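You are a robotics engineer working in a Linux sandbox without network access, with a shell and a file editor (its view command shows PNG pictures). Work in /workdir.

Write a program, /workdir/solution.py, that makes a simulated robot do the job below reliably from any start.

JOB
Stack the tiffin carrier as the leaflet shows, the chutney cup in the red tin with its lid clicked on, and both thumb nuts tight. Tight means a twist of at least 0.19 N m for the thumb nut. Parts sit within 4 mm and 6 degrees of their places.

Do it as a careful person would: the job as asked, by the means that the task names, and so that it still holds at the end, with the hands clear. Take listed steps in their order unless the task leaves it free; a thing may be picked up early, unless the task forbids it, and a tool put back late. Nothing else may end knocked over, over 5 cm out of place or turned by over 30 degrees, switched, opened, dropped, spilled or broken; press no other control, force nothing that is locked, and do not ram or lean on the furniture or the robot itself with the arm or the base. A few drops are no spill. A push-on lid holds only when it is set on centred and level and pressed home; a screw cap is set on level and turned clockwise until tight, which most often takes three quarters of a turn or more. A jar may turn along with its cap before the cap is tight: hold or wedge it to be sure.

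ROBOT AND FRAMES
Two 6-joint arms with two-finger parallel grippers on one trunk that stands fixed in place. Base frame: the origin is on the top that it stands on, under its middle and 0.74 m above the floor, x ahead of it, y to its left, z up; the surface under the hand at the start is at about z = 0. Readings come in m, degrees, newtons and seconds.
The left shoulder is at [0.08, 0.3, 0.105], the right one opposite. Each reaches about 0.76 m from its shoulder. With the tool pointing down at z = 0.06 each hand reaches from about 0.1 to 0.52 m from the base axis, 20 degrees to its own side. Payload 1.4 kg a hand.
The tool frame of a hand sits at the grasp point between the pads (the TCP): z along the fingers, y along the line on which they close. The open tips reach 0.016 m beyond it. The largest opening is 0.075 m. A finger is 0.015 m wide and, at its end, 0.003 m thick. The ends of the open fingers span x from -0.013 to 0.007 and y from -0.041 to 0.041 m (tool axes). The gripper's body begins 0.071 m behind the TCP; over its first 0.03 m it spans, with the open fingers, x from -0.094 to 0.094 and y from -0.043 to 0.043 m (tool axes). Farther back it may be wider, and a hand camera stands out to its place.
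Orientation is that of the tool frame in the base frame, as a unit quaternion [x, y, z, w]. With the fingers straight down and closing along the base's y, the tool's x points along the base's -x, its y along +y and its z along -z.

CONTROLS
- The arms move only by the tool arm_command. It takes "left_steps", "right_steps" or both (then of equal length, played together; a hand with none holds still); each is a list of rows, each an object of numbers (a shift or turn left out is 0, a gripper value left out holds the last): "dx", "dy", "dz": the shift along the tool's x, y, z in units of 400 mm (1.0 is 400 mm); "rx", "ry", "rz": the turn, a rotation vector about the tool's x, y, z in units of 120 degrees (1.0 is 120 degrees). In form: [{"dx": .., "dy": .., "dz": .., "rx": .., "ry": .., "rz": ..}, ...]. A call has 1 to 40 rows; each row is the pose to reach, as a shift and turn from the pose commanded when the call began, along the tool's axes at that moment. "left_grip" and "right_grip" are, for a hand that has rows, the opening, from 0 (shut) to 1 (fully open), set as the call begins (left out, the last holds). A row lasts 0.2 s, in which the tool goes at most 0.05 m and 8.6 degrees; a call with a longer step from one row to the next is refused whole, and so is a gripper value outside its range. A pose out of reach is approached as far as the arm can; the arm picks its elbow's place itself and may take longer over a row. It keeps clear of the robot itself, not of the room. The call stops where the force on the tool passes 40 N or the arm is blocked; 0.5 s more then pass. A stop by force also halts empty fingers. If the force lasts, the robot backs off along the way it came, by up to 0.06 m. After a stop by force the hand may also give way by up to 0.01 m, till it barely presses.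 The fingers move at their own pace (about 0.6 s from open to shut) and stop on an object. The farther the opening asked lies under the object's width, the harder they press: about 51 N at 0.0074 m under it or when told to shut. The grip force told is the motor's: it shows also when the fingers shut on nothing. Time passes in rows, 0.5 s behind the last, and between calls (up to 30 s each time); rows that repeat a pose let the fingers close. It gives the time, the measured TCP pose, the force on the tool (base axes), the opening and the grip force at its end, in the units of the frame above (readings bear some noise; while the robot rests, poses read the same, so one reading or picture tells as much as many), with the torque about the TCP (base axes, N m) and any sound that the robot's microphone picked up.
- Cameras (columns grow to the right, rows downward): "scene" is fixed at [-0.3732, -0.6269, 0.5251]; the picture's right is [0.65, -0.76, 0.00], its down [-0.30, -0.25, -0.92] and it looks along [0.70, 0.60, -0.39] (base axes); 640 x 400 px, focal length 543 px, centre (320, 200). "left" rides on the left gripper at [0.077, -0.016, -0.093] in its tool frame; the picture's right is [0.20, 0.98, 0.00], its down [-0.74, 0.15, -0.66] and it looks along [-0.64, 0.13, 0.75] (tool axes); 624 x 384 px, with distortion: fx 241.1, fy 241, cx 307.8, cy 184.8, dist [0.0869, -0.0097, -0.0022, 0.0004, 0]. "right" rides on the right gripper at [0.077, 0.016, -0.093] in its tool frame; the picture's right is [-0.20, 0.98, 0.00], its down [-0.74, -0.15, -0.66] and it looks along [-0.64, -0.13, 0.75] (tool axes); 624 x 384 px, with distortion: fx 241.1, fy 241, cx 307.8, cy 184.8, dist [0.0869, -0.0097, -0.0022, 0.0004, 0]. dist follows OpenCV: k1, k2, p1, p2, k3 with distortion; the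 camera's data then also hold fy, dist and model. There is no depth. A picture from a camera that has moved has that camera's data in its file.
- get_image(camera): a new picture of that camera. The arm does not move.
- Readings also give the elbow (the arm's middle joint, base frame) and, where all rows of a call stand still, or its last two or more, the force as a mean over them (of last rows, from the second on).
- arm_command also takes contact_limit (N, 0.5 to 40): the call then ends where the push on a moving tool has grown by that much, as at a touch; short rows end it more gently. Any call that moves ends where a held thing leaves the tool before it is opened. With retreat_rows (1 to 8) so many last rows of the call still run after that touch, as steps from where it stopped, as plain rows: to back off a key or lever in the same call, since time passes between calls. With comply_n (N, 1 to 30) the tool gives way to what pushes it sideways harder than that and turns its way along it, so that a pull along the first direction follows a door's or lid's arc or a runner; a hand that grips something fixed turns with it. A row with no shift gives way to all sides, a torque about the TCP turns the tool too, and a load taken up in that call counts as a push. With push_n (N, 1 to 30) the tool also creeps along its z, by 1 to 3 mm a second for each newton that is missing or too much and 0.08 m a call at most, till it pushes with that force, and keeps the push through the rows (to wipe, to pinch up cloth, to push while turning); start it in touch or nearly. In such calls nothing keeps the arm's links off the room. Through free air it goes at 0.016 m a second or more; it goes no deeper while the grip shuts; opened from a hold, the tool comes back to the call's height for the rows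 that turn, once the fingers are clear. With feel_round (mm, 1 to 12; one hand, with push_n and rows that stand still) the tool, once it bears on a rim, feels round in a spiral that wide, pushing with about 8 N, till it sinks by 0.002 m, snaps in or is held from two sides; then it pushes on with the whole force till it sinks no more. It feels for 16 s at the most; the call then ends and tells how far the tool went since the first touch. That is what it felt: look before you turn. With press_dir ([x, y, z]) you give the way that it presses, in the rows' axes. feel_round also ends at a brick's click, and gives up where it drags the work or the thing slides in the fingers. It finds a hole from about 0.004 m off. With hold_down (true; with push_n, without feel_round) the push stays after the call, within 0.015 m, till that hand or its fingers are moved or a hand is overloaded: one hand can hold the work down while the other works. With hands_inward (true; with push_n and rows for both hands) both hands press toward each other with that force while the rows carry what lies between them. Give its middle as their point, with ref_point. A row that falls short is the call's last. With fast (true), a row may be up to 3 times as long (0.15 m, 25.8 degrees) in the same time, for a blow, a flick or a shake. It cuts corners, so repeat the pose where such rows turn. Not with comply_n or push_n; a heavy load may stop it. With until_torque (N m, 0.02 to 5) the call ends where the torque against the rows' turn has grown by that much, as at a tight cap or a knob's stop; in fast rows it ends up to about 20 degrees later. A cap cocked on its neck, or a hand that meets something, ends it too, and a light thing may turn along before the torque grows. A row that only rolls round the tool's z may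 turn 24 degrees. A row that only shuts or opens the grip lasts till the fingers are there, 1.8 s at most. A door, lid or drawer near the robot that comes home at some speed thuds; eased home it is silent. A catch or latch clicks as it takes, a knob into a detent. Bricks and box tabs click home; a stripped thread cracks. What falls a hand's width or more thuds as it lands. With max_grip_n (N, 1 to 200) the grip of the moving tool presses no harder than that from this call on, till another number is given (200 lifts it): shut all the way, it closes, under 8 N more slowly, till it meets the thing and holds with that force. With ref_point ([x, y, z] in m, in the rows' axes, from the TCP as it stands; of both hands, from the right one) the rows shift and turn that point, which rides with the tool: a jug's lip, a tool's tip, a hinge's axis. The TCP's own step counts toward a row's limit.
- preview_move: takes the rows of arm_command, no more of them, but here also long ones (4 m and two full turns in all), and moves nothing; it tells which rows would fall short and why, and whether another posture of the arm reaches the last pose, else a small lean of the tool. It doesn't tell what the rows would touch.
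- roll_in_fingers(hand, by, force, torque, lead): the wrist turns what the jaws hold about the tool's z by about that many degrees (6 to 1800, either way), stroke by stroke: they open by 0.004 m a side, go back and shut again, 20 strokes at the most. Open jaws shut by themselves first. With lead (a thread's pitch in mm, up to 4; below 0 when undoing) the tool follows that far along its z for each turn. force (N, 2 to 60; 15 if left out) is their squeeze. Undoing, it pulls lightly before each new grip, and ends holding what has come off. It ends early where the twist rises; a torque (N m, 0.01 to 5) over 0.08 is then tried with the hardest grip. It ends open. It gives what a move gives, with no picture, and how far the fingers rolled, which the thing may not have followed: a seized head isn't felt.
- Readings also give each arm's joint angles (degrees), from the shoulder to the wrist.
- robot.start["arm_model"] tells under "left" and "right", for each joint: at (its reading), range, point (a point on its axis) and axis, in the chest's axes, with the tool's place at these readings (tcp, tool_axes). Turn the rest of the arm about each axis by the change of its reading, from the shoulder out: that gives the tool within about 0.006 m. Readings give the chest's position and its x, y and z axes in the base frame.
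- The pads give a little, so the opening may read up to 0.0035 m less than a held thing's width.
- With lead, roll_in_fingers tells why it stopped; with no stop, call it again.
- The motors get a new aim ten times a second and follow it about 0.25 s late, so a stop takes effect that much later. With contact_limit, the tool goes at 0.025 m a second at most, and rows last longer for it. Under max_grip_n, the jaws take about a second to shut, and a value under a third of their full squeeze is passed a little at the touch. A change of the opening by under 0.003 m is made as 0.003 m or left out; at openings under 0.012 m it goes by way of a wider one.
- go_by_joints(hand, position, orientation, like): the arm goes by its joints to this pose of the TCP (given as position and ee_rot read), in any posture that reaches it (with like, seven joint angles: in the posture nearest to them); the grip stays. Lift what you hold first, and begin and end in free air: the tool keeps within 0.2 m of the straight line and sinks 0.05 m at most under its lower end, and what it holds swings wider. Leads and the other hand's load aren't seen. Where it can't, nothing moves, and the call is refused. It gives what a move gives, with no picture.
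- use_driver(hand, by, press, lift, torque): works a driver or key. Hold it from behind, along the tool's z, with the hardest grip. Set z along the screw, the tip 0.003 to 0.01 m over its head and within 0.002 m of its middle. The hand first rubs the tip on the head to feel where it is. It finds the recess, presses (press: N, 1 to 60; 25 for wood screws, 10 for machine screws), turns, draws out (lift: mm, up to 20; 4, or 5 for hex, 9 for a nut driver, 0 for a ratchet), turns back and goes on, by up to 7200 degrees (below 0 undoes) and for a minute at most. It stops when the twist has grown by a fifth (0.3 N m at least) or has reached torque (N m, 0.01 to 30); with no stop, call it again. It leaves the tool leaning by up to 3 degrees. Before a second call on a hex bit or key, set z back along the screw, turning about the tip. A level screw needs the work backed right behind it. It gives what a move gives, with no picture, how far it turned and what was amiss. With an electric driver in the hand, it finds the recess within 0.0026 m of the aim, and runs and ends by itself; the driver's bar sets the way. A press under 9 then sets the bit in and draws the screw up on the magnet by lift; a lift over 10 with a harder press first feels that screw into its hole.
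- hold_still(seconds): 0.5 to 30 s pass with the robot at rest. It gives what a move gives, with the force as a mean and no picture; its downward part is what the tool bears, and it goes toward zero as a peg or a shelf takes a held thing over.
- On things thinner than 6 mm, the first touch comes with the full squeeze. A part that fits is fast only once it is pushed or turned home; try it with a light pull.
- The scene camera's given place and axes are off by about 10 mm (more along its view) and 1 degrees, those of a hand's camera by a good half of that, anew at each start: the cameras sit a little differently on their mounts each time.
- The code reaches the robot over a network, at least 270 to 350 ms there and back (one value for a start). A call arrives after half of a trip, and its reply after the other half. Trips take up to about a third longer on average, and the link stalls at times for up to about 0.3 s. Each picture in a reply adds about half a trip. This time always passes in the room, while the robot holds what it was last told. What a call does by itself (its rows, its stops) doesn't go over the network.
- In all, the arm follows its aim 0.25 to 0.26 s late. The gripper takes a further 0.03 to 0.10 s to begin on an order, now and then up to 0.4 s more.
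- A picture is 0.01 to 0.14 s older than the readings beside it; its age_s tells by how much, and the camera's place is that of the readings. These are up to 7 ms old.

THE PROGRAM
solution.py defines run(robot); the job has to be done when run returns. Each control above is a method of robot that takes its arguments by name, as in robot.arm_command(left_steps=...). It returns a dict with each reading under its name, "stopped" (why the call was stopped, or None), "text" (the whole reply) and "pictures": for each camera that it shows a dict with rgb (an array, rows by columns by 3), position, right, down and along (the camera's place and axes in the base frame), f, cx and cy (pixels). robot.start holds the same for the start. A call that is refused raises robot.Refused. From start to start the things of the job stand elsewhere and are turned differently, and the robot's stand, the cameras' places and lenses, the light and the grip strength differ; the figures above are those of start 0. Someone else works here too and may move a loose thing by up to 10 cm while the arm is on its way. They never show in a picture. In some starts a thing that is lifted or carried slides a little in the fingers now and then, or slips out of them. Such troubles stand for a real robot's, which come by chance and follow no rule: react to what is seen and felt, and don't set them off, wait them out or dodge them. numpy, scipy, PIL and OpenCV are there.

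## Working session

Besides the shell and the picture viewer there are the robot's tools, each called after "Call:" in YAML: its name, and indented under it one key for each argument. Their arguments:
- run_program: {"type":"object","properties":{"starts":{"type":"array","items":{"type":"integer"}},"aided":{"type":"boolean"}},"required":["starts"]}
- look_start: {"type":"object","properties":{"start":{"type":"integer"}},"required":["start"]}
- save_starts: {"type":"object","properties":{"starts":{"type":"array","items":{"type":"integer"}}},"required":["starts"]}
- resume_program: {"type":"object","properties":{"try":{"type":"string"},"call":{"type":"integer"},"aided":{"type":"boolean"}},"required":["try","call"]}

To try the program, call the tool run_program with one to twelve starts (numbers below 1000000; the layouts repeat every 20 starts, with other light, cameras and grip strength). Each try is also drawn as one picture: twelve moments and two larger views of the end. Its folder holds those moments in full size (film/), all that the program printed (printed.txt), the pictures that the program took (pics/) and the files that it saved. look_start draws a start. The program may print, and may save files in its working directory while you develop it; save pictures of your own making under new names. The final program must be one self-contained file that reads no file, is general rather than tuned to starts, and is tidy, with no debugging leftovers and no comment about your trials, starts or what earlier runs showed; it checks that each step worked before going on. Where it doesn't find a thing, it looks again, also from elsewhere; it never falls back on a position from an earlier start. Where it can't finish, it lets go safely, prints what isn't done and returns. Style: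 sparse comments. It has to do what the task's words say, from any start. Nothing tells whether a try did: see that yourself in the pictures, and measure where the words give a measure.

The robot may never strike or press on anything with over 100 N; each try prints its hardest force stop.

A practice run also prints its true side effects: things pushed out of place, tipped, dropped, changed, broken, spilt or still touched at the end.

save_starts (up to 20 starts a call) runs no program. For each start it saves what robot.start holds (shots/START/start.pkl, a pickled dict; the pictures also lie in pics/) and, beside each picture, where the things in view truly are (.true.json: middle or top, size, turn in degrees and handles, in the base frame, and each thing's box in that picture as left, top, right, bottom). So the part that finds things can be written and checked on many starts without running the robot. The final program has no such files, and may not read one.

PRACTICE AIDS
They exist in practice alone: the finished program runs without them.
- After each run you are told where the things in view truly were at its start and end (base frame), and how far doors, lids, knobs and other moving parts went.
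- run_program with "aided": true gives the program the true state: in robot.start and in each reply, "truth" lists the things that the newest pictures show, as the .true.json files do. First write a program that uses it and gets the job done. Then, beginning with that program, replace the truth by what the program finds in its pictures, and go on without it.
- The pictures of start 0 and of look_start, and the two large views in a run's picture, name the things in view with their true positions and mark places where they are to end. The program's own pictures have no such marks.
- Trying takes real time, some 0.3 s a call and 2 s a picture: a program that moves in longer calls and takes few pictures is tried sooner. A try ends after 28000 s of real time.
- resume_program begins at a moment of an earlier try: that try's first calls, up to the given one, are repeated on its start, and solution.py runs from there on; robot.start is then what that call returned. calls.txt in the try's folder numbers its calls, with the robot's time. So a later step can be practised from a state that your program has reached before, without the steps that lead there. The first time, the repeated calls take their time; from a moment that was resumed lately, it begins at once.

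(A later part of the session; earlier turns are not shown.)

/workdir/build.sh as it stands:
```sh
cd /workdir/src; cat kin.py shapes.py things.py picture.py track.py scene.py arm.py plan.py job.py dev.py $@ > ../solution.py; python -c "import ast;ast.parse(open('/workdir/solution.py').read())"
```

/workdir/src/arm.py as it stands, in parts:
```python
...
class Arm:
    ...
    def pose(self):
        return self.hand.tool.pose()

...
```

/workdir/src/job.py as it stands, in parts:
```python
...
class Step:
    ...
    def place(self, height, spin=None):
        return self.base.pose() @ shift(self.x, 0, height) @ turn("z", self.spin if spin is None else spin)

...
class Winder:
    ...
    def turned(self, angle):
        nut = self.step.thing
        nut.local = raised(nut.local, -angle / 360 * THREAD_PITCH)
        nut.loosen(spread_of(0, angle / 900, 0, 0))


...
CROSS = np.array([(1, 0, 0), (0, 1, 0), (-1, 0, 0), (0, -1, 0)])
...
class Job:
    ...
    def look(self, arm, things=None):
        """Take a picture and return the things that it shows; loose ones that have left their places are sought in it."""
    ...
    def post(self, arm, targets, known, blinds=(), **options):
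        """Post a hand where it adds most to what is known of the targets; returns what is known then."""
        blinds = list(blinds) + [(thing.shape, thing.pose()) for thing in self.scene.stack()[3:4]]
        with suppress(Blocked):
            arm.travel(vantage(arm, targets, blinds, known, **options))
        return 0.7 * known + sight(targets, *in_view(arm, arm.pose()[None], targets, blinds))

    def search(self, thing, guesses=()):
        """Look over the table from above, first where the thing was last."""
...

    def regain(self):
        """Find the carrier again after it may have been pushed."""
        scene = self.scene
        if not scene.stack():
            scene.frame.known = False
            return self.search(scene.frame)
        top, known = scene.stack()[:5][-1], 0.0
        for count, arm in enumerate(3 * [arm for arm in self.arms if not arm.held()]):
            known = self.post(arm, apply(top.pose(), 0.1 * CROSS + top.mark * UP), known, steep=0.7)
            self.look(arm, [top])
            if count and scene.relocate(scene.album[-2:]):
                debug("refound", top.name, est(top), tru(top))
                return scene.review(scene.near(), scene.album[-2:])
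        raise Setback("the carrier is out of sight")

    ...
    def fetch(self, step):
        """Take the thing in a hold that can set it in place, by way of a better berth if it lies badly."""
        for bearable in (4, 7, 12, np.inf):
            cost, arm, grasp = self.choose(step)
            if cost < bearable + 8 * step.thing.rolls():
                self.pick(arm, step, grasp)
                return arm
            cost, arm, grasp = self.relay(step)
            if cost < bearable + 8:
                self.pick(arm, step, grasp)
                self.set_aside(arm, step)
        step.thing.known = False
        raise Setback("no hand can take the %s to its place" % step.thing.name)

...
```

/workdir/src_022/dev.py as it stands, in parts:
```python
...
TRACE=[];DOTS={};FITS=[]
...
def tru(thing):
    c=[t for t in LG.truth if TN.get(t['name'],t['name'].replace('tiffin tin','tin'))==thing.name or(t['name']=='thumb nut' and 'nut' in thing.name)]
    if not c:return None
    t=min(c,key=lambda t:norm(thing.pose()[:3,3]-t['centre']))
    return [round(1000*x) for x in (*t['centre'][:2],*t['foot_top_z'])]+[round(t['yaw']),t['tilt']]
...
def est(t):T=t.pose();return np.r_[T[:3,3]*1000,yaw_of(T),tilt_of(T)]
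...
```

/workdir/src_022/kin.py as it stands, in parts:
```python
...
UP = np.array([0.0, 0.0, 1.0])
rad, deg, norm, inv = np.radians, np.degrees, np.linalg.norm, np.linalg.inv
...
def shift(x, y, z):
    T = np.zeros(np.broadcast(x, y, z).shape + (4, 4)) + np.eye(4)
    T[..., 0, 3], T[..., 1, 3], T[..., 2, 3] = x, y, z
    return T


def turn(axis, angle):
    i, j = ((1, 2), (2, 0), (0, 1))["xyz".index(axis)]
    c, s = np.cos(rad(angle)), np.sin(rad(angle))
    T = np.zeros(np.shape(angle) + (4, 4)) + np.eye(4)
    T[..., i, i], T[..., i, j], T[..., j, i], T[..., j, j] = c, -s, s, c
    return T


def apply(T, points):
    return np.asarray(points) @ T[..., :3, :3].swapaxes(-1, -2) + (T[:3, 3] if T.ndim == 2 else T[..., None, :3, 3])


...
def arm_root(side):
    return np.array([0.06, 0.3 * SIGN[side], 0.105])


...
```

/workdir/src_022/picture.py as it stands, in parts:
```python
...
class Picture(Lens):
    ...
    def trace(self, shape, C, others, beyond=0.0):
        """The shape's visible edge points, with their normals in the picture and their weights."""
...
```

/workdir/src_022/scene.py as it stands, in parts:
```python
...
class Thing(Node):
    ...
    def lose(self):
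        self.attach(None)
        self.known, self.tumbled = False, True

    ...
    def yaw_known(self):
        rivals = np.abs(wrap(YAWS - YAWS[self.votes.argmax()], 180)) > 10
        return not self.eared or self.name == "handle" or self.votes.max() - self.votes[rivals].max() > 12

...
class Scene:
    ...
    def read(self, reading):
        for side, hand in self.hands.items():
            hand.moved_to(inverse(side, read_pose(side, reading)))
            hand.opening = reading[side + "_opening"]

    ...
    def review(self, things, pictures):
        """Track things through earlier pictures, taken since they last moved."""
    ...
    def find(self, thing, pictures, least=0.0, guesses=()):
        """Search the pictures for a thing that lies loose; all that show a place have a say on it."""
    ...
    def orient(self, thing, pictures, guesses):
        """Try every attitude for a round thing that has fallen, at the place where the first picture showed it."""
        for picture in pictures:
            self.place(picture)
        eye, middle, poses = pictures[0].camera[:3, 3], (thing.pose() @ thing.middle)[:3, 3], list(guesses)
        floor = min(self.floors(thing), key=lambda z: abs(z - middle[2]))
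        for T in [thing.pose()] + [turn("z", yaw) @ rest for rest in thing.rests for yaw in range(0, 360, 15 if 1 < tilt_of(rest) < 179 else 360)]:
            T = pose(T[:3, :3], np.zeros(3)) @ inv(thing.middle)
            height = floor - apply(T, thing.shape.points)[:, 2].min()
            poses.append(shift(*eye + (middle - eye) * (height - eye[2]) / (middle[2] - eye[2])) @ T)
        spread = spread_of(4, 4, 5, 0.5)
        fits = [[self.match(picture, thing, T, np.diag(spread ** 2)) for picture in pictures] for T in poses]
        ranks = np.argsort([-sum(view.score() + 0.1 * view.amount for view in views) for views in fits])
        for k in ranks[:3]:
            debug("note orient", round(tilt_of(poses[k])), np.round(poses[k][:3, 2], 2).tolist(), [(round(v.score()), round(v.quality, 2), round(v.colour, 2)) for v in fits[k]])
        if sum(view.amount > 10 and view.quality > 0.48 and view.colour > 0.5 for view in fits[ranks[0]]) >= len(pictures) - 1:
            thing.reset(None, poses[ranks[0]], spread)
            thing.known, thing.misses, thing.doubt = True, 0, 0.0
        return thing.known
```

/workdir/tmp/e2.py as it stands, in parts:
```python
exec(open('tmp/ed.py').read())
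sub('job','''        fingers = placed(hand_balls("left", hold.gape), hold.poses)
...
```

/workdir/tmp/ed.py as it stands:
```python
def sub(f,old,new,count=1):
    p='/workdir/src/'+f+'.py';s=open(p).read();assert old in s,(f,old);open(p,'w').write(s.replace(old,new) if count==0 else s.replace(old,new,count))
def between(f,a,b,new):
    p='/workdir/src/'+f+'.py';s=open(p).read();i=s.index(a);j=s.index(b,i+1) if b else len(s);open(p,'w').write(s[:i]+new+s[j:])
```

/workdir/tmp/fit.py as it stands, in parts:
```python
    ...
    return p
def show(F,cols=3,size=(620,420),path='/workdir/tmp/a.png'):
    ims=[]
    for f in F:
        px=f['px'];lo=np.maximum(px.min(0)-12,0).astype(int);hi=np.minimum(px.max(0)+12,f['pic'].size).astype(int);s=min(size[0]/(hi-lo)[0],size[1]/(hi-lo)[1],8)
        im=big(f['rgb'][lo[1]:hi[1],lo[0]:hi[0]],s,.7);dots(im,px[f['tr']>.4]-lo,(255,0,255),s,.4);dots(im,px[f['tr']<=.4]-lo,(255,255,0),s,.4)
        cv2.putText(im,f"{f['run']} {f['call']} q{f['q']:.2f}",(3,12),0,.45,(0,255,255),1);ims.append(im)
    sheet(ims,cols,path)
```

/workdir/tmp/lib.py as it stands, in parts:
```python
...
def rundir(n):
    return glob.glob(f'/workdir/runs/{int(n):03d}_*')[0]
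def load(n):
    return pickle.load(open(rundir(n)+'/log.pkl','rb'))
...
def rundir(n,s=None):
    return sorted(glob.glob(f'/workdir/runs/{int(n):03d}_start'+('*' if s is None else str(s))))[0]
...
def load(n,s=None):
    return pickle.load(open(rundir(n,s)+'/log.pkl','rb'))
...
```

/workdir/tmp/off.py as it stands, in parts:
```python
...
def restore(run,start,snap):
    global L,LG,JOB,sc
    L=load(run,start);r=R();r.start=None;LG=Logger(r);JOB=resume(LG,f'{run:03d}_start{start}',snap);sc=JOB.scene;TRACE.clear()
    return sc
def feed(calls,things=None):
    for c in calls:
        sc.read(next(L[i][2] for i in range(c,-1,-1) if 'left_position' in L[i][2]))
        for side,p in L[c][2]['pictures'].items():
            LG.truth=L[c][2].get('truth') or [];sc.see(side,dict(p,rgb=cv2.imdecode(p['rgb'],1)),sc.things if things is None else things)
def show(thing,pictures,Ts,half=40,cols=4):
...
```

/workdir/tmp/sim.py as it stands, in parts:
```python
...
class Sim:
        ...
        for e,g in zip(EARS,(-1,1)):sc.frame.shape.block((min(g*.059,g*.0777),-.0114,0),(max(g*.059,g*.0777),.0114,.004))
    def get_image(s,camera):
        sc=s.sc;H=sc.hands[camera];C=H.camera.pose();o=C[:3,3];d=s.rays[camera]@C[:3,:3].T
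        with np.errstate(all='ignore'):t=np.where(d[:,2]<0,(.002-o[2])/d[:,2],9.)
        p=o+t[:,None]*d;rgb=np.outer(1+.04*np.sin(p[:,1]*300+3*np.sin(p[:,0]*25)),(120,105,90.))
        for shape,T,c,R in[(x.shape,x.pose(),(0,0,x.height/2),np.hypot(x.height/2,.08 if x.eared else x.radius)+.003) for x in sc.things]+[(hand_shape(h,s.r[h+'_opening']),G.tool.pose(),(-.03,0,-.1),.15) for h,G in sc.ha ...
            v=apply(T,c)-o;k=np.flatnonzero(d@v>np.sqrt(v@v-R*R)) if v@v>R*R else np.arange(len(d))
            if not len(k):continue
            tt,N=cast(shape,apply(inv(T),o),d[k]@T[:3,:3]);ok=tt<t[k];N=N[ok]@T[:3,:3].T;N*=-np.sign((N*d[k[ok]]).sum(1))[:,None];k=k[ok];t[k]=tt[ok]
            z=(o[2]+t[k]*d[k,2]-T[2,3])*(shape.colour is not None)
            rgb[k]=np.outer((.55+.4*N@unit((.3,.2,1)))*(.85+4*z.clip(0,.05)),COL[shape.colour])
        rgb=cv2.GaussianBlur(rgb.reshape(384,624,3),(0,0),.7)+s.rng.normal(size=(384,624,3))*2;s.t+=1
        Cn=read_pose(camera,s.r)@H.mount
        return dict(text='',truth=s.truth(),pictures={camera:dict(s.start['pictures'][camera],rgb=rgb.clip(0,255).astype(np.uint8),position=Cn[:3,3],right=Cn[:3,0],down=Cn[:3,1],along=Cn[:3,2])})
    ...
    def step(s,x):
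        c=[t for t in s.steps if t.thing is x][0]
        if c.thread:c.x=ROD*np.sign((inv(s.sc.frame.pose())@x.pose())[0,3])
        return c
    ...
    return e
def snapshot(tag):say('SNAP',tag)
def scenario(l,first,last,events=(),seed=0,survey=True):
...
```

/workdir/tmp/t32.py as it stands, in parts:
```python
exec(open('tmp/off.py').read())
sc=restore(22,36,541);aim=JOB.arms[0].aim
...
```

```bash
cd /workdir; export OMP_NUM_THREADS=1; cat > tmp/e3.py <<'EOF'
exec(open('tmp/ed.py').read())
sub('job','''    def regain(self):''','''    def make_out(self, thing):
        """Look from above while it isn't plain how the thing is turned."""
        arm, known = min(self.arms, key=lambda arm: norm(thing.pose()[:3, 3] - arm_root(arm.side))), 0.0
        for _ in range(2):
            if not thing.yaw_known():
                known = self.post(arm, apply(thing.pose(), 0.07 * CROSS + thing.mark * UP), known, steep=0.8)
                self.look(arm, [thing])

    def regain(self):''')
sub('job','''        for bearable in (4, 7, 12, np.inf):
''','''        self.make_out(step.thing)
        for bearable in (4, 7, 12, np.inf):
''')
EOF
python tmp/e3.py; grep -E "setback|refound|orient|SNAP|cand" runs/022_start25/trace.txt | awk '$1>=490 && $1<=520' | cut -c1-200; ls runs/022_start25/snap*; sed -n 60,151p src/things.py
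```

```text
 498 1531.5 SNAP drop chutney cup 498
 507 1561.5   cand left [415.  73.   1.] tilt 2 n 47 q 0.68 con 0.47 col 1.00 s 0.6 ev 1.28
 507 1561.5   cand left [414.  73.  25.] tilt 175 n 38 q 0.62 con 0.46 col 1.00 s 0.5 ev 1.09
 511 1574.0 note orient 2 [-0.03, 0.02, 1.0] [(14, 0.7, 1.0), (-12, 0.26, 0.96), (-9, 0.33, 0.81)]
 511 1574.0 note orient 180 [0.0, -0.0, -1.0] [(8, 0.62, 1.0), (-1, 0.39, 0.89), (-10, 0.33, 0.78)]
 511 1574.0 note orient 0 [0.0, 0.0, 1.0] [(14, 0.7, 1.0), (-13, 0.25, 0.98), (-10, 0.33, 0.81)]
 519 1606.8   cand left [245. -59.  22.] tilt 88 n 24 q 0.57 con 0.36 col 1.00 s 3.7 ev 0.37
runs/022_start25/snap_109.pkl
runs/022_start25/snap_149.pkl
runs/022_start25/snap_190.pkl
runs/022_start25/snap_232.pkl
runs/022_start25/snap_262.pkl
runs/022_start25/snap_273.pkl
runs/022_start25/snap_295.pkl
runs/022_start25/snap_319.pkl
runs/022_start25/snap_33.pkl
runs/022_start25/snap_347.pkl
runs/022_start25/snap_389.pkl
runs/022_start25/snap_409.pkl
runs/022_start25/snap_453.pkl
runs/022_start25/snap_498.pkl
runs/022_start25/snap_67.pkl
    shape.ring(0.0105, 0.0234)
    shape.ring(0.0105, 0.0086)
    for ear in EARS:
        shape.tube(0.0084, 0.0042, 0.006, 0.0251, ear, 0.5)
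        shape.ring(0.0084, 0.0251, ear)
        shape.ring(0.0042, 0.0251, ear)
        shape.ring(0.0084, 0.006, ear, 0.3)
    shape.colour, shape.spots = "steel", circles((0.025, 0.009), (0.045, 0.009))
    return shape


def handle_shape():
    shape = Shape()
    shape.block((-0.078, -0.0108, 0), (0.078, 0.0108, 0.004))
    corners = np.array([(1, 1), (1, -1), (-1, -1), (-1, 1), (1, 1)]) * (0.078, 0.0108)
    for z in (0.0002, 0.0038):
        shape.path([(x, y, z) for x, y in corners])
    for x, y in corners[1:]:
        shape.path([(x, y, 0), (x, y, 0.004)])
    grip = shift(0, 0, 0.034) @ turn("y", 90)
    shape.tube(0.0067, 0, -0.0188, 0.0188, grip)
    for ear, s in zip(EARS, (-1, 1)):
        shape.ring(0.0042, 0.004, ear)
        shape.ring(0.0042, 0, ear)
        shape.ring(0.0067, s * 0.0188, grip)
        shape.tube(0.002, 0, 0.004, 0.03, shift(s * 0.0265, 0, 0))
    shape.colour = "steel"
    shape.spots = np.array([(x, y, 0.004) for x in np.linspace(-0.055, 0.055, 12) for y in (-0.005, 0.005)])
    shape.low_spots = shape.spots * (1, 0.0108 / 0.005, 0.5)
    return shape


def cup_shape():
    shape = Shape()
    shape.tube(0.0218, 0.021, 0, CUP_HEIGHT)
    shape.ring(0.0218, CUP_HEIGHT)
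    shape.tube(0.021, 0, 0, 0.001, flank=0)
    shape.ring(0.0217, 0, weight=0.4)
    shape.ring(0.0208, 0.001, weight=0.3)
    shape.colour, shape.spots = "steel", circles((0.006, CUP_HEIGHT), (0.015, CUP_HEIGHT))
    shape.low_spots = circles((CUP_RADIUS, CUP_HEIGHT / 2), (0.012, 0))
    return shape


def cap_shape():
    shape = Shape()
    shape.tube(CAP_RADIUS, 0.0222, 0, CAP_HEIGHT)
    shape.tube(0.023, 0, 0.0065, CAP_HEIGHT, flank=0)
    shape.ring(CAP_RADIUS, CAP_HEIGHT)
    shape.ring(CAP_RADIUS, 0)
    shape.ring(0.0222, 0)
    shape.ring(0.0222, 0.0065, weight=0.5)
    shape.colour, shape.spots = "orange", circles((0.008, CAP_HEIGHT), (0.02, CAP_HEIGHT))
    shape.low_spots = circles((0.008, 0.0065), (0.024, 0), (CAP_RADIUS, CAP_HEIGHT / 2))
    return shape


def nut_shape():
    shape = Shape()
    shape.tube(NUT_RADIUS, 0, 0.0044, NUT_HEIGHT)
    shape.ring(NUT_RADIUS, NUT_HEIGHT)
    shape.ring(NUT_RADIUS, 0.0044, weight=0.7)
    shape.ring(0.003, NUT_HEIGHT)
    shape.tube(0.0078, 0, 0, 0.0044, flank=0)
    shape.ring(0.0078, 0)
    shape.ring(0.004, 0, weight=0.6)
    shape.colour, shape.spots = "brass", circles((0.008, NUT_HEIGHT))
    shape.low_spots = circles((NUT_RADIUS, 0.009), (0.01, 0.004))
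    return shape


def hand_shape(side, opening):
    shape = Shape()
    for s in (-1, 1):
        def finger(*corners):
            return [(x / 1000, s * (y / 1000 + opening / 2), z / 1000) for x, y, z in corners]

        knuckle = [(6.5, 0, -15), (6.5, 6.2, -15), (-29, 0, -15), (-29, 6.2, -15)]
        shape.hull(finger((6.5, 0, 15), (6.5, 1.5, 15), (-7, 0, 11), (-7, 1.5, 11), *knuckle))
        shape.hull(finger((6.5, 3, -66), (6.5, 23.5, -52), (6.5, 23.5, -66), (-75, 3, -66), (-75, 23.5, -66), *knuckle))
        if s == -SIGN[side]:
            shape.path(finger((5.9, 1, 16), (6.4, 6.2, -15), (6.4, 23.2, -55.8), (6.4, 23.3, -63.4), (5.2, 3.7, -62.4)))
            inner = (-49.7, 1.3, -39)
        else:
            shape.path(finger((5.9, 1, 16), (6.4, 6.2, -15), (5.9, 21.8, -50.6), (4.6, 23.3, -66)))
            inner = (-51.3, 2.2, -36.9)
        if opening > 0.06:
            shape.path(finger((3.3, -0.5, 13), (-6.8, -1.05, 9.9), inner))
    shape.block((-0.094, -0.05, -0.1), (0.0065, 0.05, -0.064))
    shape.tube(0.03, 0, -0.24, -0.1, shift(-0.044, 0, 0), flank=0)
    shape.hides_itself = False
    return shape
```

```bash
cd /workdir; cat src/picture.py
```

```text
# ---------------------------------------------------------------- pictures

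BINS = 8
WORTH = 20
ELITE = 24
RANDOM = np.random.default_rng(0)


def camera_pose(data):
    return pose(Rotation.from_matrix(np.c_[data["right"], data["down"], data["along"]]).as_matrix(), data["position"])


def bin_of(normals):
    return np.round(np.arctan2(normals[:, 1], normals[:, 0]) / np.pi * BINS).astype(int) % BINS


class Edges:
    """The edges of an image, by direction."""

    def __init__(self, tone, grain=None):
        self.slope = [cv2.Scharr(tone, cv2.CV_32F, dx, 1 - dx, scale=1 / 32) for dx in (1, 0)]
        self.grain = grain or max(0.35, float(np.median(np.sqrt((self.slope[0] ** 2).sum(2)))))
        gx, gy = self.slope
        xx, xy, yy = (gx * gx).sum(2), (gx * gy).sum(2), (gy * gy).sum(2)
        self.ridges, self.maps = [], {}
        for a in np.arange(BINS) * np.pi / BINS:
            c, s = float(np.cos(a)), float(np.sin(a))
            power = np.maximum(3.5 * (c * c * xx + 2 * c * s * xy + s * s * yy) - 2.5 * (xx + yy), 0)
            crest = power > 0.6 * cv2.dilate(power, np.ones((3, 3), np.uint8))
            self.ridges.append((100 * self.belief(np.sqrt(power)) * crest).astype(np.uint8))
        self.ridges = np.array(self.ridges)

    def belief(self, strength):
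        return strength ** 2 / (strength ** 2 + (4 * self.grain) ** 2)

    def near(self, reach):
        """For each direction, how much likelier (%) than by chance an edge lies within reach of each pixel."""
        if reach not in self.maps:
            layers = []
            for ridge in self.ridges:
                wide = cv2.dilate(ridge, np.ones((reach | 1,) * 2, np.uint8)).astype(np.float32)
                wide = cv2.GaussianBlur(wide, (0, 0), 0.2 + 0.35 * reach)
                layers.append(wide - 0.8 * cv2.blur(wide, (4 * reach + 13,) * 2))
            self.maps[reach] = np.array(layers).astype(np.int8)
            self.maps[reach][:, (0, -1)] = self.maps[reach][:, :, (0, -1)] = 0
        return self.maps[reach]

    def support(self, pixels, normals, reach):
        maps = self.near(reach)
        u, v = (np.clip(pixels[..., i] + 0.5, 0, maps.shape[2 - i] - 1).astype(np.int32) for i in (0, 1))
        return maps[bin_of(normals), v, u] / np.float32(100)

    def nearest(self, pixels, normals, spread):
        """Like offsets, but coarse, and for many sets of points at once."""
        steps = (np.linspace(-2, 2, 11) * spread).astype(np.float32)
        rows, columns = self.ridges.shape[1:]
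        u, v = (np.clip(pixels[..., i, None] + (0.5 + normals[:, i, None] * steps).astype(np.float32), 0, size - 1).astype(np.int32)
                for i, size in enumerate((columns, rows)))
        votes = self.ridges.take((bin_of(normals)[:, None].astype(np.int32) * rows + v) * columns + u) * (np.exp(-0.5 * (steps / spread) ** 2) / 100)
        votes *= votes
        return votes @ steps / (votes.sum(-1) + 1e-6), np.sqrt(votes.max(-1))

    def offsets(self, pixels, normals, spread):
        """For each point, the way along its normal to the likeliest edge, and the trust in that edge."""
        reach = int(np.ceil(2.5 * spread)) + 2
        steps = np.arange(-reach, reach + 0.1, 0.5)
        gx, gy = (sample(g, pixels[:, None] + steps[:, None] * normals[:, None]) for g in self.slope)
        nx, ny = (normals[:, None, i:i + 1].astype(np.float32) for i in (0, 1))
        s = np.sqrt(np.maximum(((gx * nx + gy * ny) ** 2 - 1.5 * (gy * nx - gx * ny) ** 2).sum(2), 0))
        s = ndimage.gaussian_filter1d(s, 0.8, axis=1)
        a, b, c = s[:, :-2], s[:, 1:-1], s[:, 2:]
        peak = (b > a) & (b >= c)
        at = steps[1:-1] + np.where(peak, 0.25 * (a - c) / np.minimum(a - 2 * b + c, -1e-6), 0)
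        vote = peak * self.belief(b) * (b / (s.max(1, keepdims=True) + 1e-6)) ** 0.5 * np.exp(-0.5 * (at / spread) ** 2)
        best = np.arange(len(vote)), vote.argmax(1)
        return at[best], vote[best]


def sample(image, pixels):
    pixels = pixels.astype(np.float32)
    return cv2.remap(image, pixels[..., 0], pixels[..., 1], cv2.INTER_LINEAR, borderMode=cv2.BORDER_REPLICATE)


class Lens:
    def __init__(self, data):
        self.size = np.array(np.shape(data["rgb"])[1::-1])
        self.focal = float(data["f"]), float(data.get("fy", data["f"]))
        self.centre = float(data["cx"]), float(data["cy"])
        self.dist = [float(k) for k in data.get("dist", np.zeros(5))]

    def project(self, points):
        z = np.maximum(points[..., 2], 1e-3)
        x, y = np.clip(points[..., 0] / z, -2.2, 2.2), np.clip(points[..., 1] / z, -2.2, 2.2)
        k1, k2, p1, p2, k3 = self.dist
        r = x * x + y * y
        radial = 1 + r * (k1 + r * (k2 + r * k3))
        u = x * radial + 2 * p1 * x * y + p2 * (r + 2 * x * x)
        v = y * radial + p1 * (r + 2 * y * y) + 2 * p2 * x * y
        return np.stack([u * self.focal[0] + self.centre[0], v * self.focal[1] + self.centre[1]], -1)

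    def shows(self, points, border=4):
        pixels = self.project(points)
        return (points[..., 2] > 0.015) & ((pixels > border) & (pixels < self.size - 1 - border)).all(-1)


class Picture(Lens):
    def __init__(self, data):
        super().__init__(data)
        self.rgb = cv2.GaussianBlur(np.asarray(data["rgb"], np.float32), (0, 0), 0.7)
        self.tone = 60 * np.log1p(self.rgb / 40)
        self.edges = Edges(self.tone)
        self.blinded = cv2.erode((self.rgb.min(2) > 245).astype(np.uint8), np.ones((7, 7), np.uint8))

    def visible(self, points, shape, C, others):
        """Which points of a shape at C (camera frame) are in plain view."""
        seen = self.shows(apply(C, points))
        u, v = self.project(apply(C, points[seen])).astype(int).T
        seen[seen] = self.blinded[v, u] == 0
        if shape.hides_itself:
            seen[seen] = ~shape.hides(points[seen], inv(C)[:3, 3])
        for other, D in others:
            seen[seen] = ~other.hides(apply(inv(D) @ C, points[seen]), inv(D)[:3, 3], 0.001)
        return seen

    def trace(self, shape, C, others, beyond=0.0):
        """The shape's visible edge points, with their normals in the picture and their weights."""
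        points, tangents, weights = shape.outline(inv(C)[:3, 3])
        seen = norm(points[:, :2], axis=1) >= beyond
        seen[seen] = self.visible(points[seen], shape, C, others)
        points = points[seen]
        along = self.project(apply(C, points + tangents[seen])) - self.project(apply(C, points))
        length = norm(along, axis=1) + 1e-9
        return points, np.c_[-along[:, 1], along[:, 0]] / length[:, None], weights[seen] * np.minimum(length / 4, 1)

    def motion(self, points, normals, C):
        """How far the points move along their normals as C is twisted."""
        pixels = self.project(apply(C, points))
        J = np.stack([((self.project(apply(C, points + e * 1e-5)) - pixels) * normals).sum(1) for e in np.eye(3)], 1) / 1e-5
        return pixels, np.c_[J, np.cross(points, J)]

    def colour_match(self, shape, C, others):
        spots = shape.spots if shape.low_spots is None or unit(inv(C)[:3, 3])[2] > 0.3 else shape.low_spots
        spots = spots[self.visible(spots, shape, C, others)]
        return float(self.coloured(shape, self.project(apply(C, spots))).mean()) if len(spots) > 3 else 0.0

    def coloured(self, shape, pixels):
        colours = sample(self.rgb, pixels[None])
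        if shape.tinted:
            colours = np.average(colours, 1, np.ptp(colours[0], axis=1) ** 2 + 1)[None].astype(np.float32)
        hue, saturation, value = cv2.cvtColor(colours, cv2.COLOR_RGB2HSV)[0].T
        first, last, least, most = COLOURS[shape.colour]
        least = least * np.interp(value, (225, 255), (1, 0.5))
        return ((hue - first) % 360 < last - first) & (saturation >= least) & (saturation <= most)

    def plan_view(self, z):
        """The edges of the plane at height z, seen from above on the table's grid."""
        points = apply(inv(self.camera), np.dstack([GRID, np.full(GRID.shape[:2], z)])).astype(np.float32)
        usable = self.shows(points) & (norm(points, axis=2) < 0.62)
        return Edges(sample(self.tone, self.project(points)), self.edges.grain).near(3) * usable


CELL = 0.002
GRID = np.dstack(np.meshgrid(np.arange(0.0, 0.68, CELL), np.arange(-0.76, 0.76, CELL)))


class Match:
    """A shape fitted to a picture, starting at C, whose twist has the covariance cov."""

    def __init__(self, picture, shape, C, cov, others, reach=np.inf, hops=2):
        self.picture, self.shape, self.start, self.others = picture, shape, C, others
        self.twist, self.amount, self.quality, self.contrast, self.colour, self.surprise = np.zeros(6), 0, 0, 0, 0, 0
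        self.prior = np.linalg.inv(cov)
        if self.retrace() and self.search(np.linalg.cholesky(cov), reach, hops):
            self.refine()

    def pose(self):
        return self.start @ twist(self.twist)

    def score(self):
        return (self.quality - 0.4) * self.amount - 0.5 * self.surprise

    def evidence(self, lenient):
        return (self.contrast - (0.28 if lenient else 0.36)) * np.sqrt(self.amount) * (self.amount > 8)

    def retrace(self):
        self.points, self.normals, self.weights = self.picture.trace(self.shape, self.pose(), self.others)
        self.amount = self.weights.sum()
        return self.amount > 4

    def pixels_at(self, twists, points):
        R = self.start[:3, :3] @ Rotation.from_rotvec(twists[:, 3:]).as_matrix()
        return self.picture.project((points @ R.transpose(0, 2, 1) + apply(self.start, twists[:, :3])[:, None]).astype(np.float32))

    def ranked(self, tries, root, level):
        every = len(self.points) // (150 if level > 1 else 300) + 1
        support = self.picture.edges.support(self.pixels_at(tries @ root.T, self.points[::every]), self.normals[::every], level)
        return tries[np.argsort((tries ** 2).sum(1) * (1 if level > 1 else 0.5) - every * support @ self.weights[::every])]

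    def snap(self, tries, root):
        """Pull each of the tries onto the edges next to it."""
        every = len(self.points) // 150 + 1
        points, normals, weights = self.points[::every], self.normals[::every], self.weights[::every] * every
        J = self.picture.motion(points, normals, self.pose())[1] @ root
        for spread in (4, 3, 2, 1.3, 1):
            offset, trust = self.picture.edges.nearest(self.pixels_at(tries @ root.T, points), normals, spread)
            weighted = (trust * weights / spread ** 2)[..., None] * J
            pull = (weighted * offset[..., None]).sum(1) - tries
            tries = tries + np.linalg.solve(weighted.swapaxes(1, 2) @ J + np.eye(6), pull[..., None])[..., 0]
        return tries

    def search(self, root, reach, hops):
        """Random search on coarse edge maps, then hops from one close fit to the next."""
        J = self.picture.motion(self.points, self.normals, self.start)[1] @ root
        power, axes = np.linalg.eigh(J.T @ (J * self.weights[:, None]) / self.amount)
        pixels, root = np.sqrt(np.maximum(power, 1e-9)), root @ axes
        spread = widest = np.minimum(1.3, reach / pixels)
        best = np.zeros((1, 6))
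        for level in (12, 6, 3):
            if np.prod(np.maximum(1, 6 * spread * pixels / level)) > 800 or level == 3:
                count = int(np.clip(40 * np.prod(np.maximum(1, 3 * spread * pixels / level)), 200, 2500))
                tries = best[RANDOM.integers(len(best), size=count)] + RANDOM.normal(size=(count, 6)) * spread
                best = self.ranked(np.r_[best, tries], root, level)[:ELITE]
                self.twist, spread = root @ best[0], np.minimum(np.minimum(spread, 0.6), 0.4 * level / pixels)
                if not self.retrace():
                    return False
        spin = inv(root)[:, 5] * norm(root[5]) * np.isinf(reach)
        for _ in range(hops):
            best = self.ranked(np.r_[best[:1], self.snap(best, root)], root, 1)
            self.twist = root @ best[0]
            if not self.retrace():
                return False
            steps = RANDOM.normal(size=(ELITE, 6)) * np.minimum(widest, 4 / pixels) * RANDOM.uniform(0.3, 1, (ELITE, 1))
            best = best[0] + np.r_[[np.zeros(6)], steps, np.outer(np.linspace(-3, 3, 12) + RANDOM.normal() * 0.2, spin)]
        return True

    def refine(self):
        for spread in (2.0, 1.5, 1.2, 1.0, 1.0):
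            pixels, J = self.picture.motion(self.points, self.normals, self.pose())
            offset, trust = self.picture.edges.offsets(pixels, self.normals, spread)
            weighted = J * (trust * self.weights / (1 + trust @ self.weights / WORTH))[:, None]
            self.info = weighted.T @ J
            self.pull = weighted.T @ offset + self.info @ self.twist
            self.twist = np.linalg.solve(self.info + self.prior, self.pull)
            if spread == 1.5 and not self.retrace():
                return
        self.quality = float(trust @ self.weights / self.amount)
        self.contrast = float(self.picture.edges.support(pixels, self.normals, 3) @ self.weights / self.amount)
        self.surprise = float(self.twist @ self.prior @ self.twist)
        if self.shape.colour:
            self.colour = self.picture.colour_match(self.shape, self.pose(), self.others)
```

```bash
cd /workdir; export OMP_NUM_THREADS=1; cat > tmp/t42.py <<'EOF'
exec(open('tmp/off.py').read())
def trial(snap,calls,name,extra):
    sc=restore(22,25,snap);th=getattr(sc,name);th.lose();sc.focus=[th]
    feed(calls[:1]);print('find',sc.find(th,sc.album[-1:],0.2),est(th),tru(th));th.known=False
    feed(calls[1:]);rests=th.rests
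    th.rests=rests+[turn('x',a) for a in extra]
    t=time.time();print(sc.orient(th,sc.album[-3:],[]),time.time()-t);sc.review([th],sc.album[-3:]);print(est(th),tru(th))
    print(*[x for x in TRACE if 'orient' in x],sep='\n')
    for p in sc.album[-3:]:sc.place(p)
    return sc,th
sc,th=trial(498,[507,509,511],'cup',[20,160]);show(th,sc.album[-3:],[th.pose()],40,3);a=cv2.imread('tmp/a.png')
sc,th=trial(389,[394,396,398],'cup',[20,160]);show(th,sc.album[-3:],[th.pose()],40,3);b=cv2.imread('tmp/a.png');cv2.imwrite('tmp/a.png',np.r_[a,b])
EOF
python tmp/t42.py;  grep -E "setback|refound|orient|SNAP|cand" runs/022_start25/trace.txt | awk '$1>=389 && $1<=400' | cut -c1-200
```

```text
find True [414.7  72.8   0.6   0.    1.8] [413, 77, -3, 45, 77, 148]
True 6.484175205230713
[413.9  81.4   8.1  -0.2  29.2] [413, 77, -3, 45, 77, 148]
   0    0.0 note orient 20 [0.0, -0.34, 0.94] [(6, 0.53, 1.0), (19, 0.69, 1.0), (26, 0.75, 1.0)]
   0    0.0 note orient 20 [-0.09, -0.33, 0.94] [(5, 0.51, 1.0), (19, 0.7, 1.0), (25, 0.75, 1.0)]
   0    0.0 note orient 20 [0.09, -0.33, 0.94] [(6, 0.53, 1.0), (18, 0.68, 1.0), (24, 0.75, 1.0)]
find True [449.6 122.9  28.1  -0.3 166.5] [450, 126, 2, 39, 71, 167]
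True 6.584961652755737
[454.9 126.2   7.4 -90.3  14.1] [450, 126, 2, 39, 71, 167]
   0    0.0 note orient 20 [-0.34, 0.0, 0.94] [(28, 0.72, 1.0), (28, 0.7, 1.0), (29, 0.71, 1.0)]
   0    0.0 note orient 20 [-0.33, 0.09, 0.94] [(27, 0.72, 1.0), (27, 0.7, 1.0), (28, 0.71, 1.0)]
   0    0.0 note orient 20 [-0.3, 0.17, 0.94] [(28, 0.74, 1.0), (27, 0.7, 1.0), (27, 0.71, 1.0)]
 389 1214.3 SNAP drop chutney cup 389
 394 1235.0   cand left [453. 119.   2.] tilt 9 n 91 q 0.69 con 0.46 col 1.00 s 5.7 ev 1.68
 394 1235.0   cand left [450. 123.  26.] tilt 167 n 55 q 0.61 con 0.52 col 1.00 s 2.8 ev 1.77
 398 1244.5 note orient 0 [0.0, 0.0, 1.0] [(23, 0.67, 1.0), (23, 0.7, 1.0), (24, 0.71, 1.0)]
 398 1244.5 note orient 167 [0.16, -0.16, -0.97] [(12, 0.62, 1.0), (24, 0.75, 0.72), (24, 0.75, 0.72)]
 398 1244.5 note orient 180 [0.0, -0.0, -1.0] [(9, 0.61, 1.0), (20, 0.74, 0.69), (20, 0.73, 0.72)]
 398 1244.5 refound chutney cup [453.5 125.9   7.7   0.7  13.8] [450, 126, 2, 39, 71, 167]
```

View /workdir/tmp/a.png

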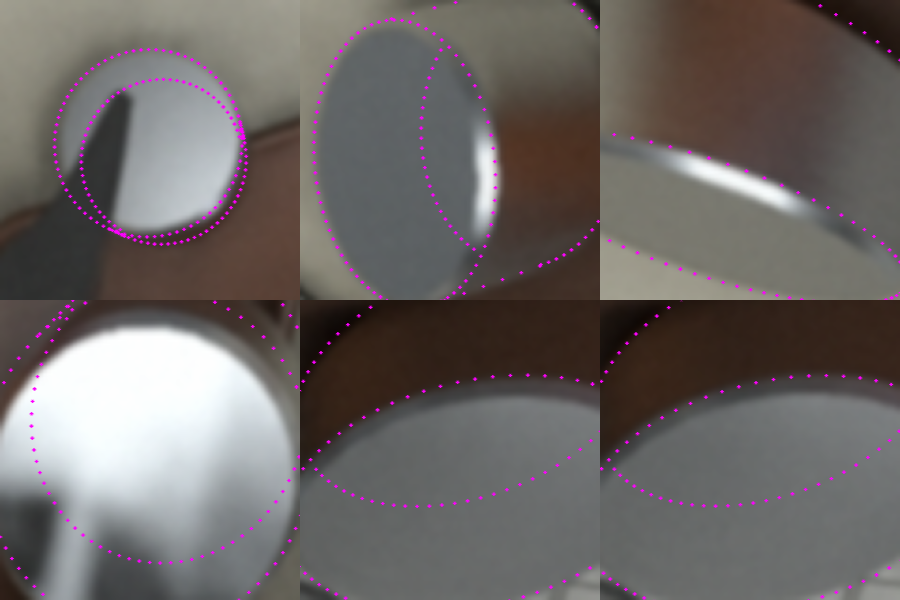

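```bash
cd /workdir; export OMP_NUM_THREADS=1; cat > tmp/e4.py <<'EOF'
exec(open('tmp/ed.py').read())
sub('scene','''        for T in [thing.pose()] + [turn("z", yaw) @ rest for rest in thing.rests for yaw''','''        rests = thing.rests + [turn("x", aslant) for aslant in (20, 160)]
        for T in [thing.pose()] + [turn("z", yaw) @ rest for rest in rests for yaw''')
EOF
python tmp/e4.py; cat > tmp/t43.py <<'EOF'
exec(open('tmp/off.py').read())
import re
for run,start in ((22,25),(22,36)):
    T=open(rundir(run,start)+'/trace.txt').read().split('\n');snap=None;last=-1
    for l in T:
        if ' SNAP ' in l:snap=int(l.split()[-1]);first=True
        if 'note orient' in l and first:
            first=False;c=int(l.split()[0]);name=re.search(r'SNAP (.*) \d+$',[x for x in T if ' SNAP ' in x and x.endswith(' %d'%snap)][0]).group(1)
            sc=restore(run,start,snap);th=next(t for t in sc.things if t.name in name) if any(t.name in name for t in sc.things) else sc.nuts[0]
            calls=[i for i in range(c+1) if L[i][0]=='get_image'][-3:]
            th.lose();sc.focus=[th];feed(calls[:1]);f=sc.find(th,sc.album[-1:],0.2);th.known=False;feed(calls[1:])
            ok=sc.orient(th,sc.album[-3:],[]);sc.review([th],sc.album[-3:]);print(start,c,name,f,ok,est(th),tru(th),'| was',l.split(None,4)[4][:60],flush=True)
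EOF
python tmp/t43.py & (python tmp/sim.py "9,10,11,[],1" "3,0,2,[move('green tin',.06,-.05,40)],2" "5,4,6,[drop(2,0,.02,.02)],3" 2>&1 | cut -c1-200); wait
```

```text
25 77 drop first thumb nut False True [214.1 124.4  18.3  -0.  176.9] [213, 124, 4, 19, -29, 180] | was 180 [0.0, -0.0, -1.0] [(7, 0.63, 1.0), (22, 0.7, 0.9), (26, 
25 158 drop cup lid True True [336.7 136.9  13.3  60.  179.2] [336, 138, 4, 14, 12, 180] | was 179 [0.0, -0.01, -1.0] [(27, 0.69, 1.0), (43, 0.64, 1.0), (4
25 199 drop first thumb nut True True [246.  130.1  18.1  -0.1 178.9] [245, 131, 4, 19, 99, 180] | was 180 [0.0, -0.0, -1.0] [(8, 0.73, 1.0), (19, 0.69, 0.97), (21
25 246 drop cup lid True True [342.1  -4.2   8.2 118.9  20.4] [342, -3, -1, 29, 120, 21] | was 9 [0.04, 0.14, 0.99] [(19, 0.77, 1.0), (28, 0.86, 1.0), (35,
25 279 drop second thumb nut True True [263.9 131.5   3.7   0.    1.6] [263, 132, 4, 19, 16, 0] | was 0 [0.0, 0.0, 1.0] [(27, 0.97, 1.0), (26, 0.85, 1.0), (23, 0.
25 302 drop first thumb nut True True [276.6  78.    4.4  13.5  35.4] [276, 74, -5, 25, -10, 32] | was 42 [0.17, -0.65, 0.74] [(11, 0.76, 1.0), (19, 0.73, 1.0), (3
25 325 drop second thumb nut True True [221.4 121.4   4.7   0.1   2.6] [220, 121, 4, 19, 132, 0] | was 0 [0.0, 0.0, 1.0] [(15, 0.72, 1.0), (21, 0.75, 1.0), (24, 0.
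25 398 drop chutney cup True True [454.7 124.6   7.9 -90.3  14.4] [450, 126, 2, 39, 71, 167] | was 0 [0.0, 0.0, 1.0] [(23, 0.67, 1.0), (23, 0.7, 1.0), (24, 0.7
25 415 drop first thumb nut True True [277.2 149.6  18.6  -0.  178.5] [276, 151, 4, 19, -120, 180] | was 180 [0.0, -0.0, -1.0] [(12, 0.66, 1.0), (21, 0.72, 0.94), (2
25 460 drop second thumb nut True True [ 296.4  181.1   20.  -160.   179.2] [295, 182, 4, 19, -146, 180] | was 176 [-0.01, -0.07, -1.0] [(13, 0.66, 0.97), (21, 0.7, 1.0), 
25 511 drop chutney cup True True [413.9  81.3   8.   -0.2  29.1] [413, 77, -3, 45, 77, 148] | was 2 [-0.03, 0.02, 1.0] [(14, 0.7, 1.0), (-12, 0.26, 0.96), (-9
36 287 cup lid True True [370.1 -33.2   4.8  -0.    0.5] [369, -32, 4, 14, -92, 0] | was 1 [-0.02, -0.0, 1.0] [(32, 0.89, 1.0), (45, 0.77, 1.0), (47,
36 458 first thumb nut True True [311.8 -20.    4.5   0.    2.1] [311, -22, 4, 19, -82, 0] | was 0 [0.0, 0.0, 1.0] [(16, 0.89, 1.0), (24, 0.79, 1.0), (25, 0.
L9 10-11 sim 491s cpu 50s bump -5 nuts [np.float64(0.37), np.float64(0.34)] placed []
L3 0-2 sim 318s cpu 49s bump -4 nuts [] placed [1, 1] 
     SIM moved green tin [505. -532. 4. -44. 0.] 
     refound green tin [506. -532. 4. -45. 0.] [505, -532, 4, 0, -44, 0] 
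     setback the green tin has been moved
L5 4-6 sim 262s cpu 43s bump 0 nuts [] placed [1, 1] 
     SIM dropped chutney cup [465.8 135.6 4. 40. 0. ] 
     setback it slipped out of the fingers 
     refound chutney cup [466.2 134.2 3.1 -0. 0.1] [466, 136, 4, 0, 40, 0]
```

```bash
cd /workdir; export OMP_NUM_THREADS=1; cat >> tmp/sim.py <<'EOF'
EOF
python - <<'EOF'
s=open('/workdir/tmp/sim.py').read()
s=s.replace("def snapshot(tag)","""def creep(dx,dy,total):
    n=[0]
    def e(s,h):
        if s.sc.nuts[0].parent is s.sc.frame and s.sc.nuts[0].local[2,3]<.2086 and h=='left':
            s.sc.frame.local=shift(dx,dy,0)@s.sc.frame.local;n[0]+=1
            return n[0]>=total
    return e
def snapshot(tag)""",1)
open('/workdir/tmp/sim.py','w').write(s)
EOF
python tmp/sim.py "9,10,11,[creep(-.001,-.0005,14)],1" 2>&1 | cut -c1-200; grep -A2 "put back" runs/999_start1/trace.txt | cut -c1-330 | head -20
```

```text
L9 10-11 sim 571s cpu 59s bump -14 nuts [np.float64(0.36), np.float64(0.38)] placed []
  57  151.6 note put back [[13.0, 6.0, 0.0], [13.0, 7.0, 0.0]]
  64  162.6 wound l h 207.0 [208, 24, 207, 0, -5, 0] F[ 0.2  0.1 -0.1] Tz 0.08 o 38.0 g 0 r h 206.9 [340, 12, 207, 0, -5, 0] F[-0.3  0.4 -1. ] Tz 0.12 o 38.0 g 0 | frame [274.6  18.    0.1  -4.8   0.2] [274, 18, 0, 0, -5, 0]
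  64  162.6 SIM bump left -11
--
  73  190.0 note put back [[14.0, 6.0, 0.0], [14.0, 6.0, 0.0]]
  80  201.0 wound l h 206.4 [208, 24, 206, 0, -5, 0] F[ 0.2  0.1 -0.1] Tz 0.14 o 38.0 g 0 r h 206.3 [340, 12, 206, 0, -5, 0] F[-0.3  0.4 -1. ] Tz 0.10 o 38.0 g 0 | frame [274.5  18.1   0.1  -4.9   0.2] [274, 18, 0, 0, -5, 0]
  80  201.0 SIM bump left -11
--
  89  228.4 note put back [[14.0, 6.0, 0.0], [14.0, 7.0, 0.0]]
  96  239.4 wound l h 205.8 [208, 24, 206, 0, -5, 0] F[ 0.2  0.1 -0.1] Tz 0.14 o 38.0 g 0 r h 205.7 [340, 12, 206, 0, -5, 0] F[-0.3  0.4 -1. ] Tz 0.12 o 38.0 g 0 | frame [274.5  18.    0.1  -4.9   0.2] [274, 18, 0, 0, -5, 0]
  96  239.4 SIM bump left -11
--
 105  266.8 note put back [[14.0, 6.0, 0.0], [14.0, 6.0, 0.0]]
 112  277.8 wound l h 205.2 [208, 24, 205, 0, -5, 0] F[ 0.2  0.1 -0.1] Tz 0.11 o 38.0 g 0 r h 205.2 [340, 12, 205, 0, -5, 0] F[-0.3  0.4 -1. ] Tz 0.06 o 38.0 g 0 | frame [274.5  18.1   0.1  -4.9   0.2] [274, 18, 0, 0, -5, 0]
 112  277.8 SIM bump left -11
--
 121  305.2 note put back [[14.0, 6.0, 0.0], [14.0, 7.0, 0.0]]
 128  316.2 wound l h 204.6 [208, 24, 204, 0, -5, 0] F[ 0.2  0.1 -0.1] Tz 0.12 o 38.0 g 0 r h 204.6 [340, 12, 205, 0, -5, 0] F[-0.3  0.4 -1. ] Tz 0.11 o 38.0 g 0 | frame [274.5  18.1   0.1  -5.    0.2] [274, 18, 0, 0, -5, 0]
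 128  316.2 SIM bump left -11
--
```

```bash
cd /workdir; python - <<'EOF'
import pickle
L=pickle.load(open('tmp/layouts.pkl','rb'))
for l in range(20):
    ts=[L[l][t] if isinstance(t,(str,int)) else t for t in L[l]]
    f=[t for t in ts if 'frame' in t['name']][0]
    print(l,[round(1000*x) for x in f['centre'][:2]],round((f['yaw']+90)%180-90),len(ts))
EOF
sh build.sh; tail -3 solution.py
```

```text
0 [378, 21] 0 14
1 [428, -70] -2 15
2 [407, 20] 70 15
3 [356, -91] -85 15
4 [266, -70] 79 14
5 [286, -25] -11 14
6 [312, 12] -79 14
7 [325, -129] -31 15
8 [393, -80] -11 15
9 [288, 25] -5 16
10 [399, -34] -88 15
11 [279, -95] -83 15
12 [322, -92] -31 15
13 [354, 16] -69 14
14 [423, -84] -21 15
15 [362, -77] -81 16
16 [405, -179] 33 15
17 [244, -191] -4 15
18 [274, -127] 3 15
19 [288, -115] -5 15
def main(robot):
    global JOB
    JOB=Job(robot);JOB.run()
```

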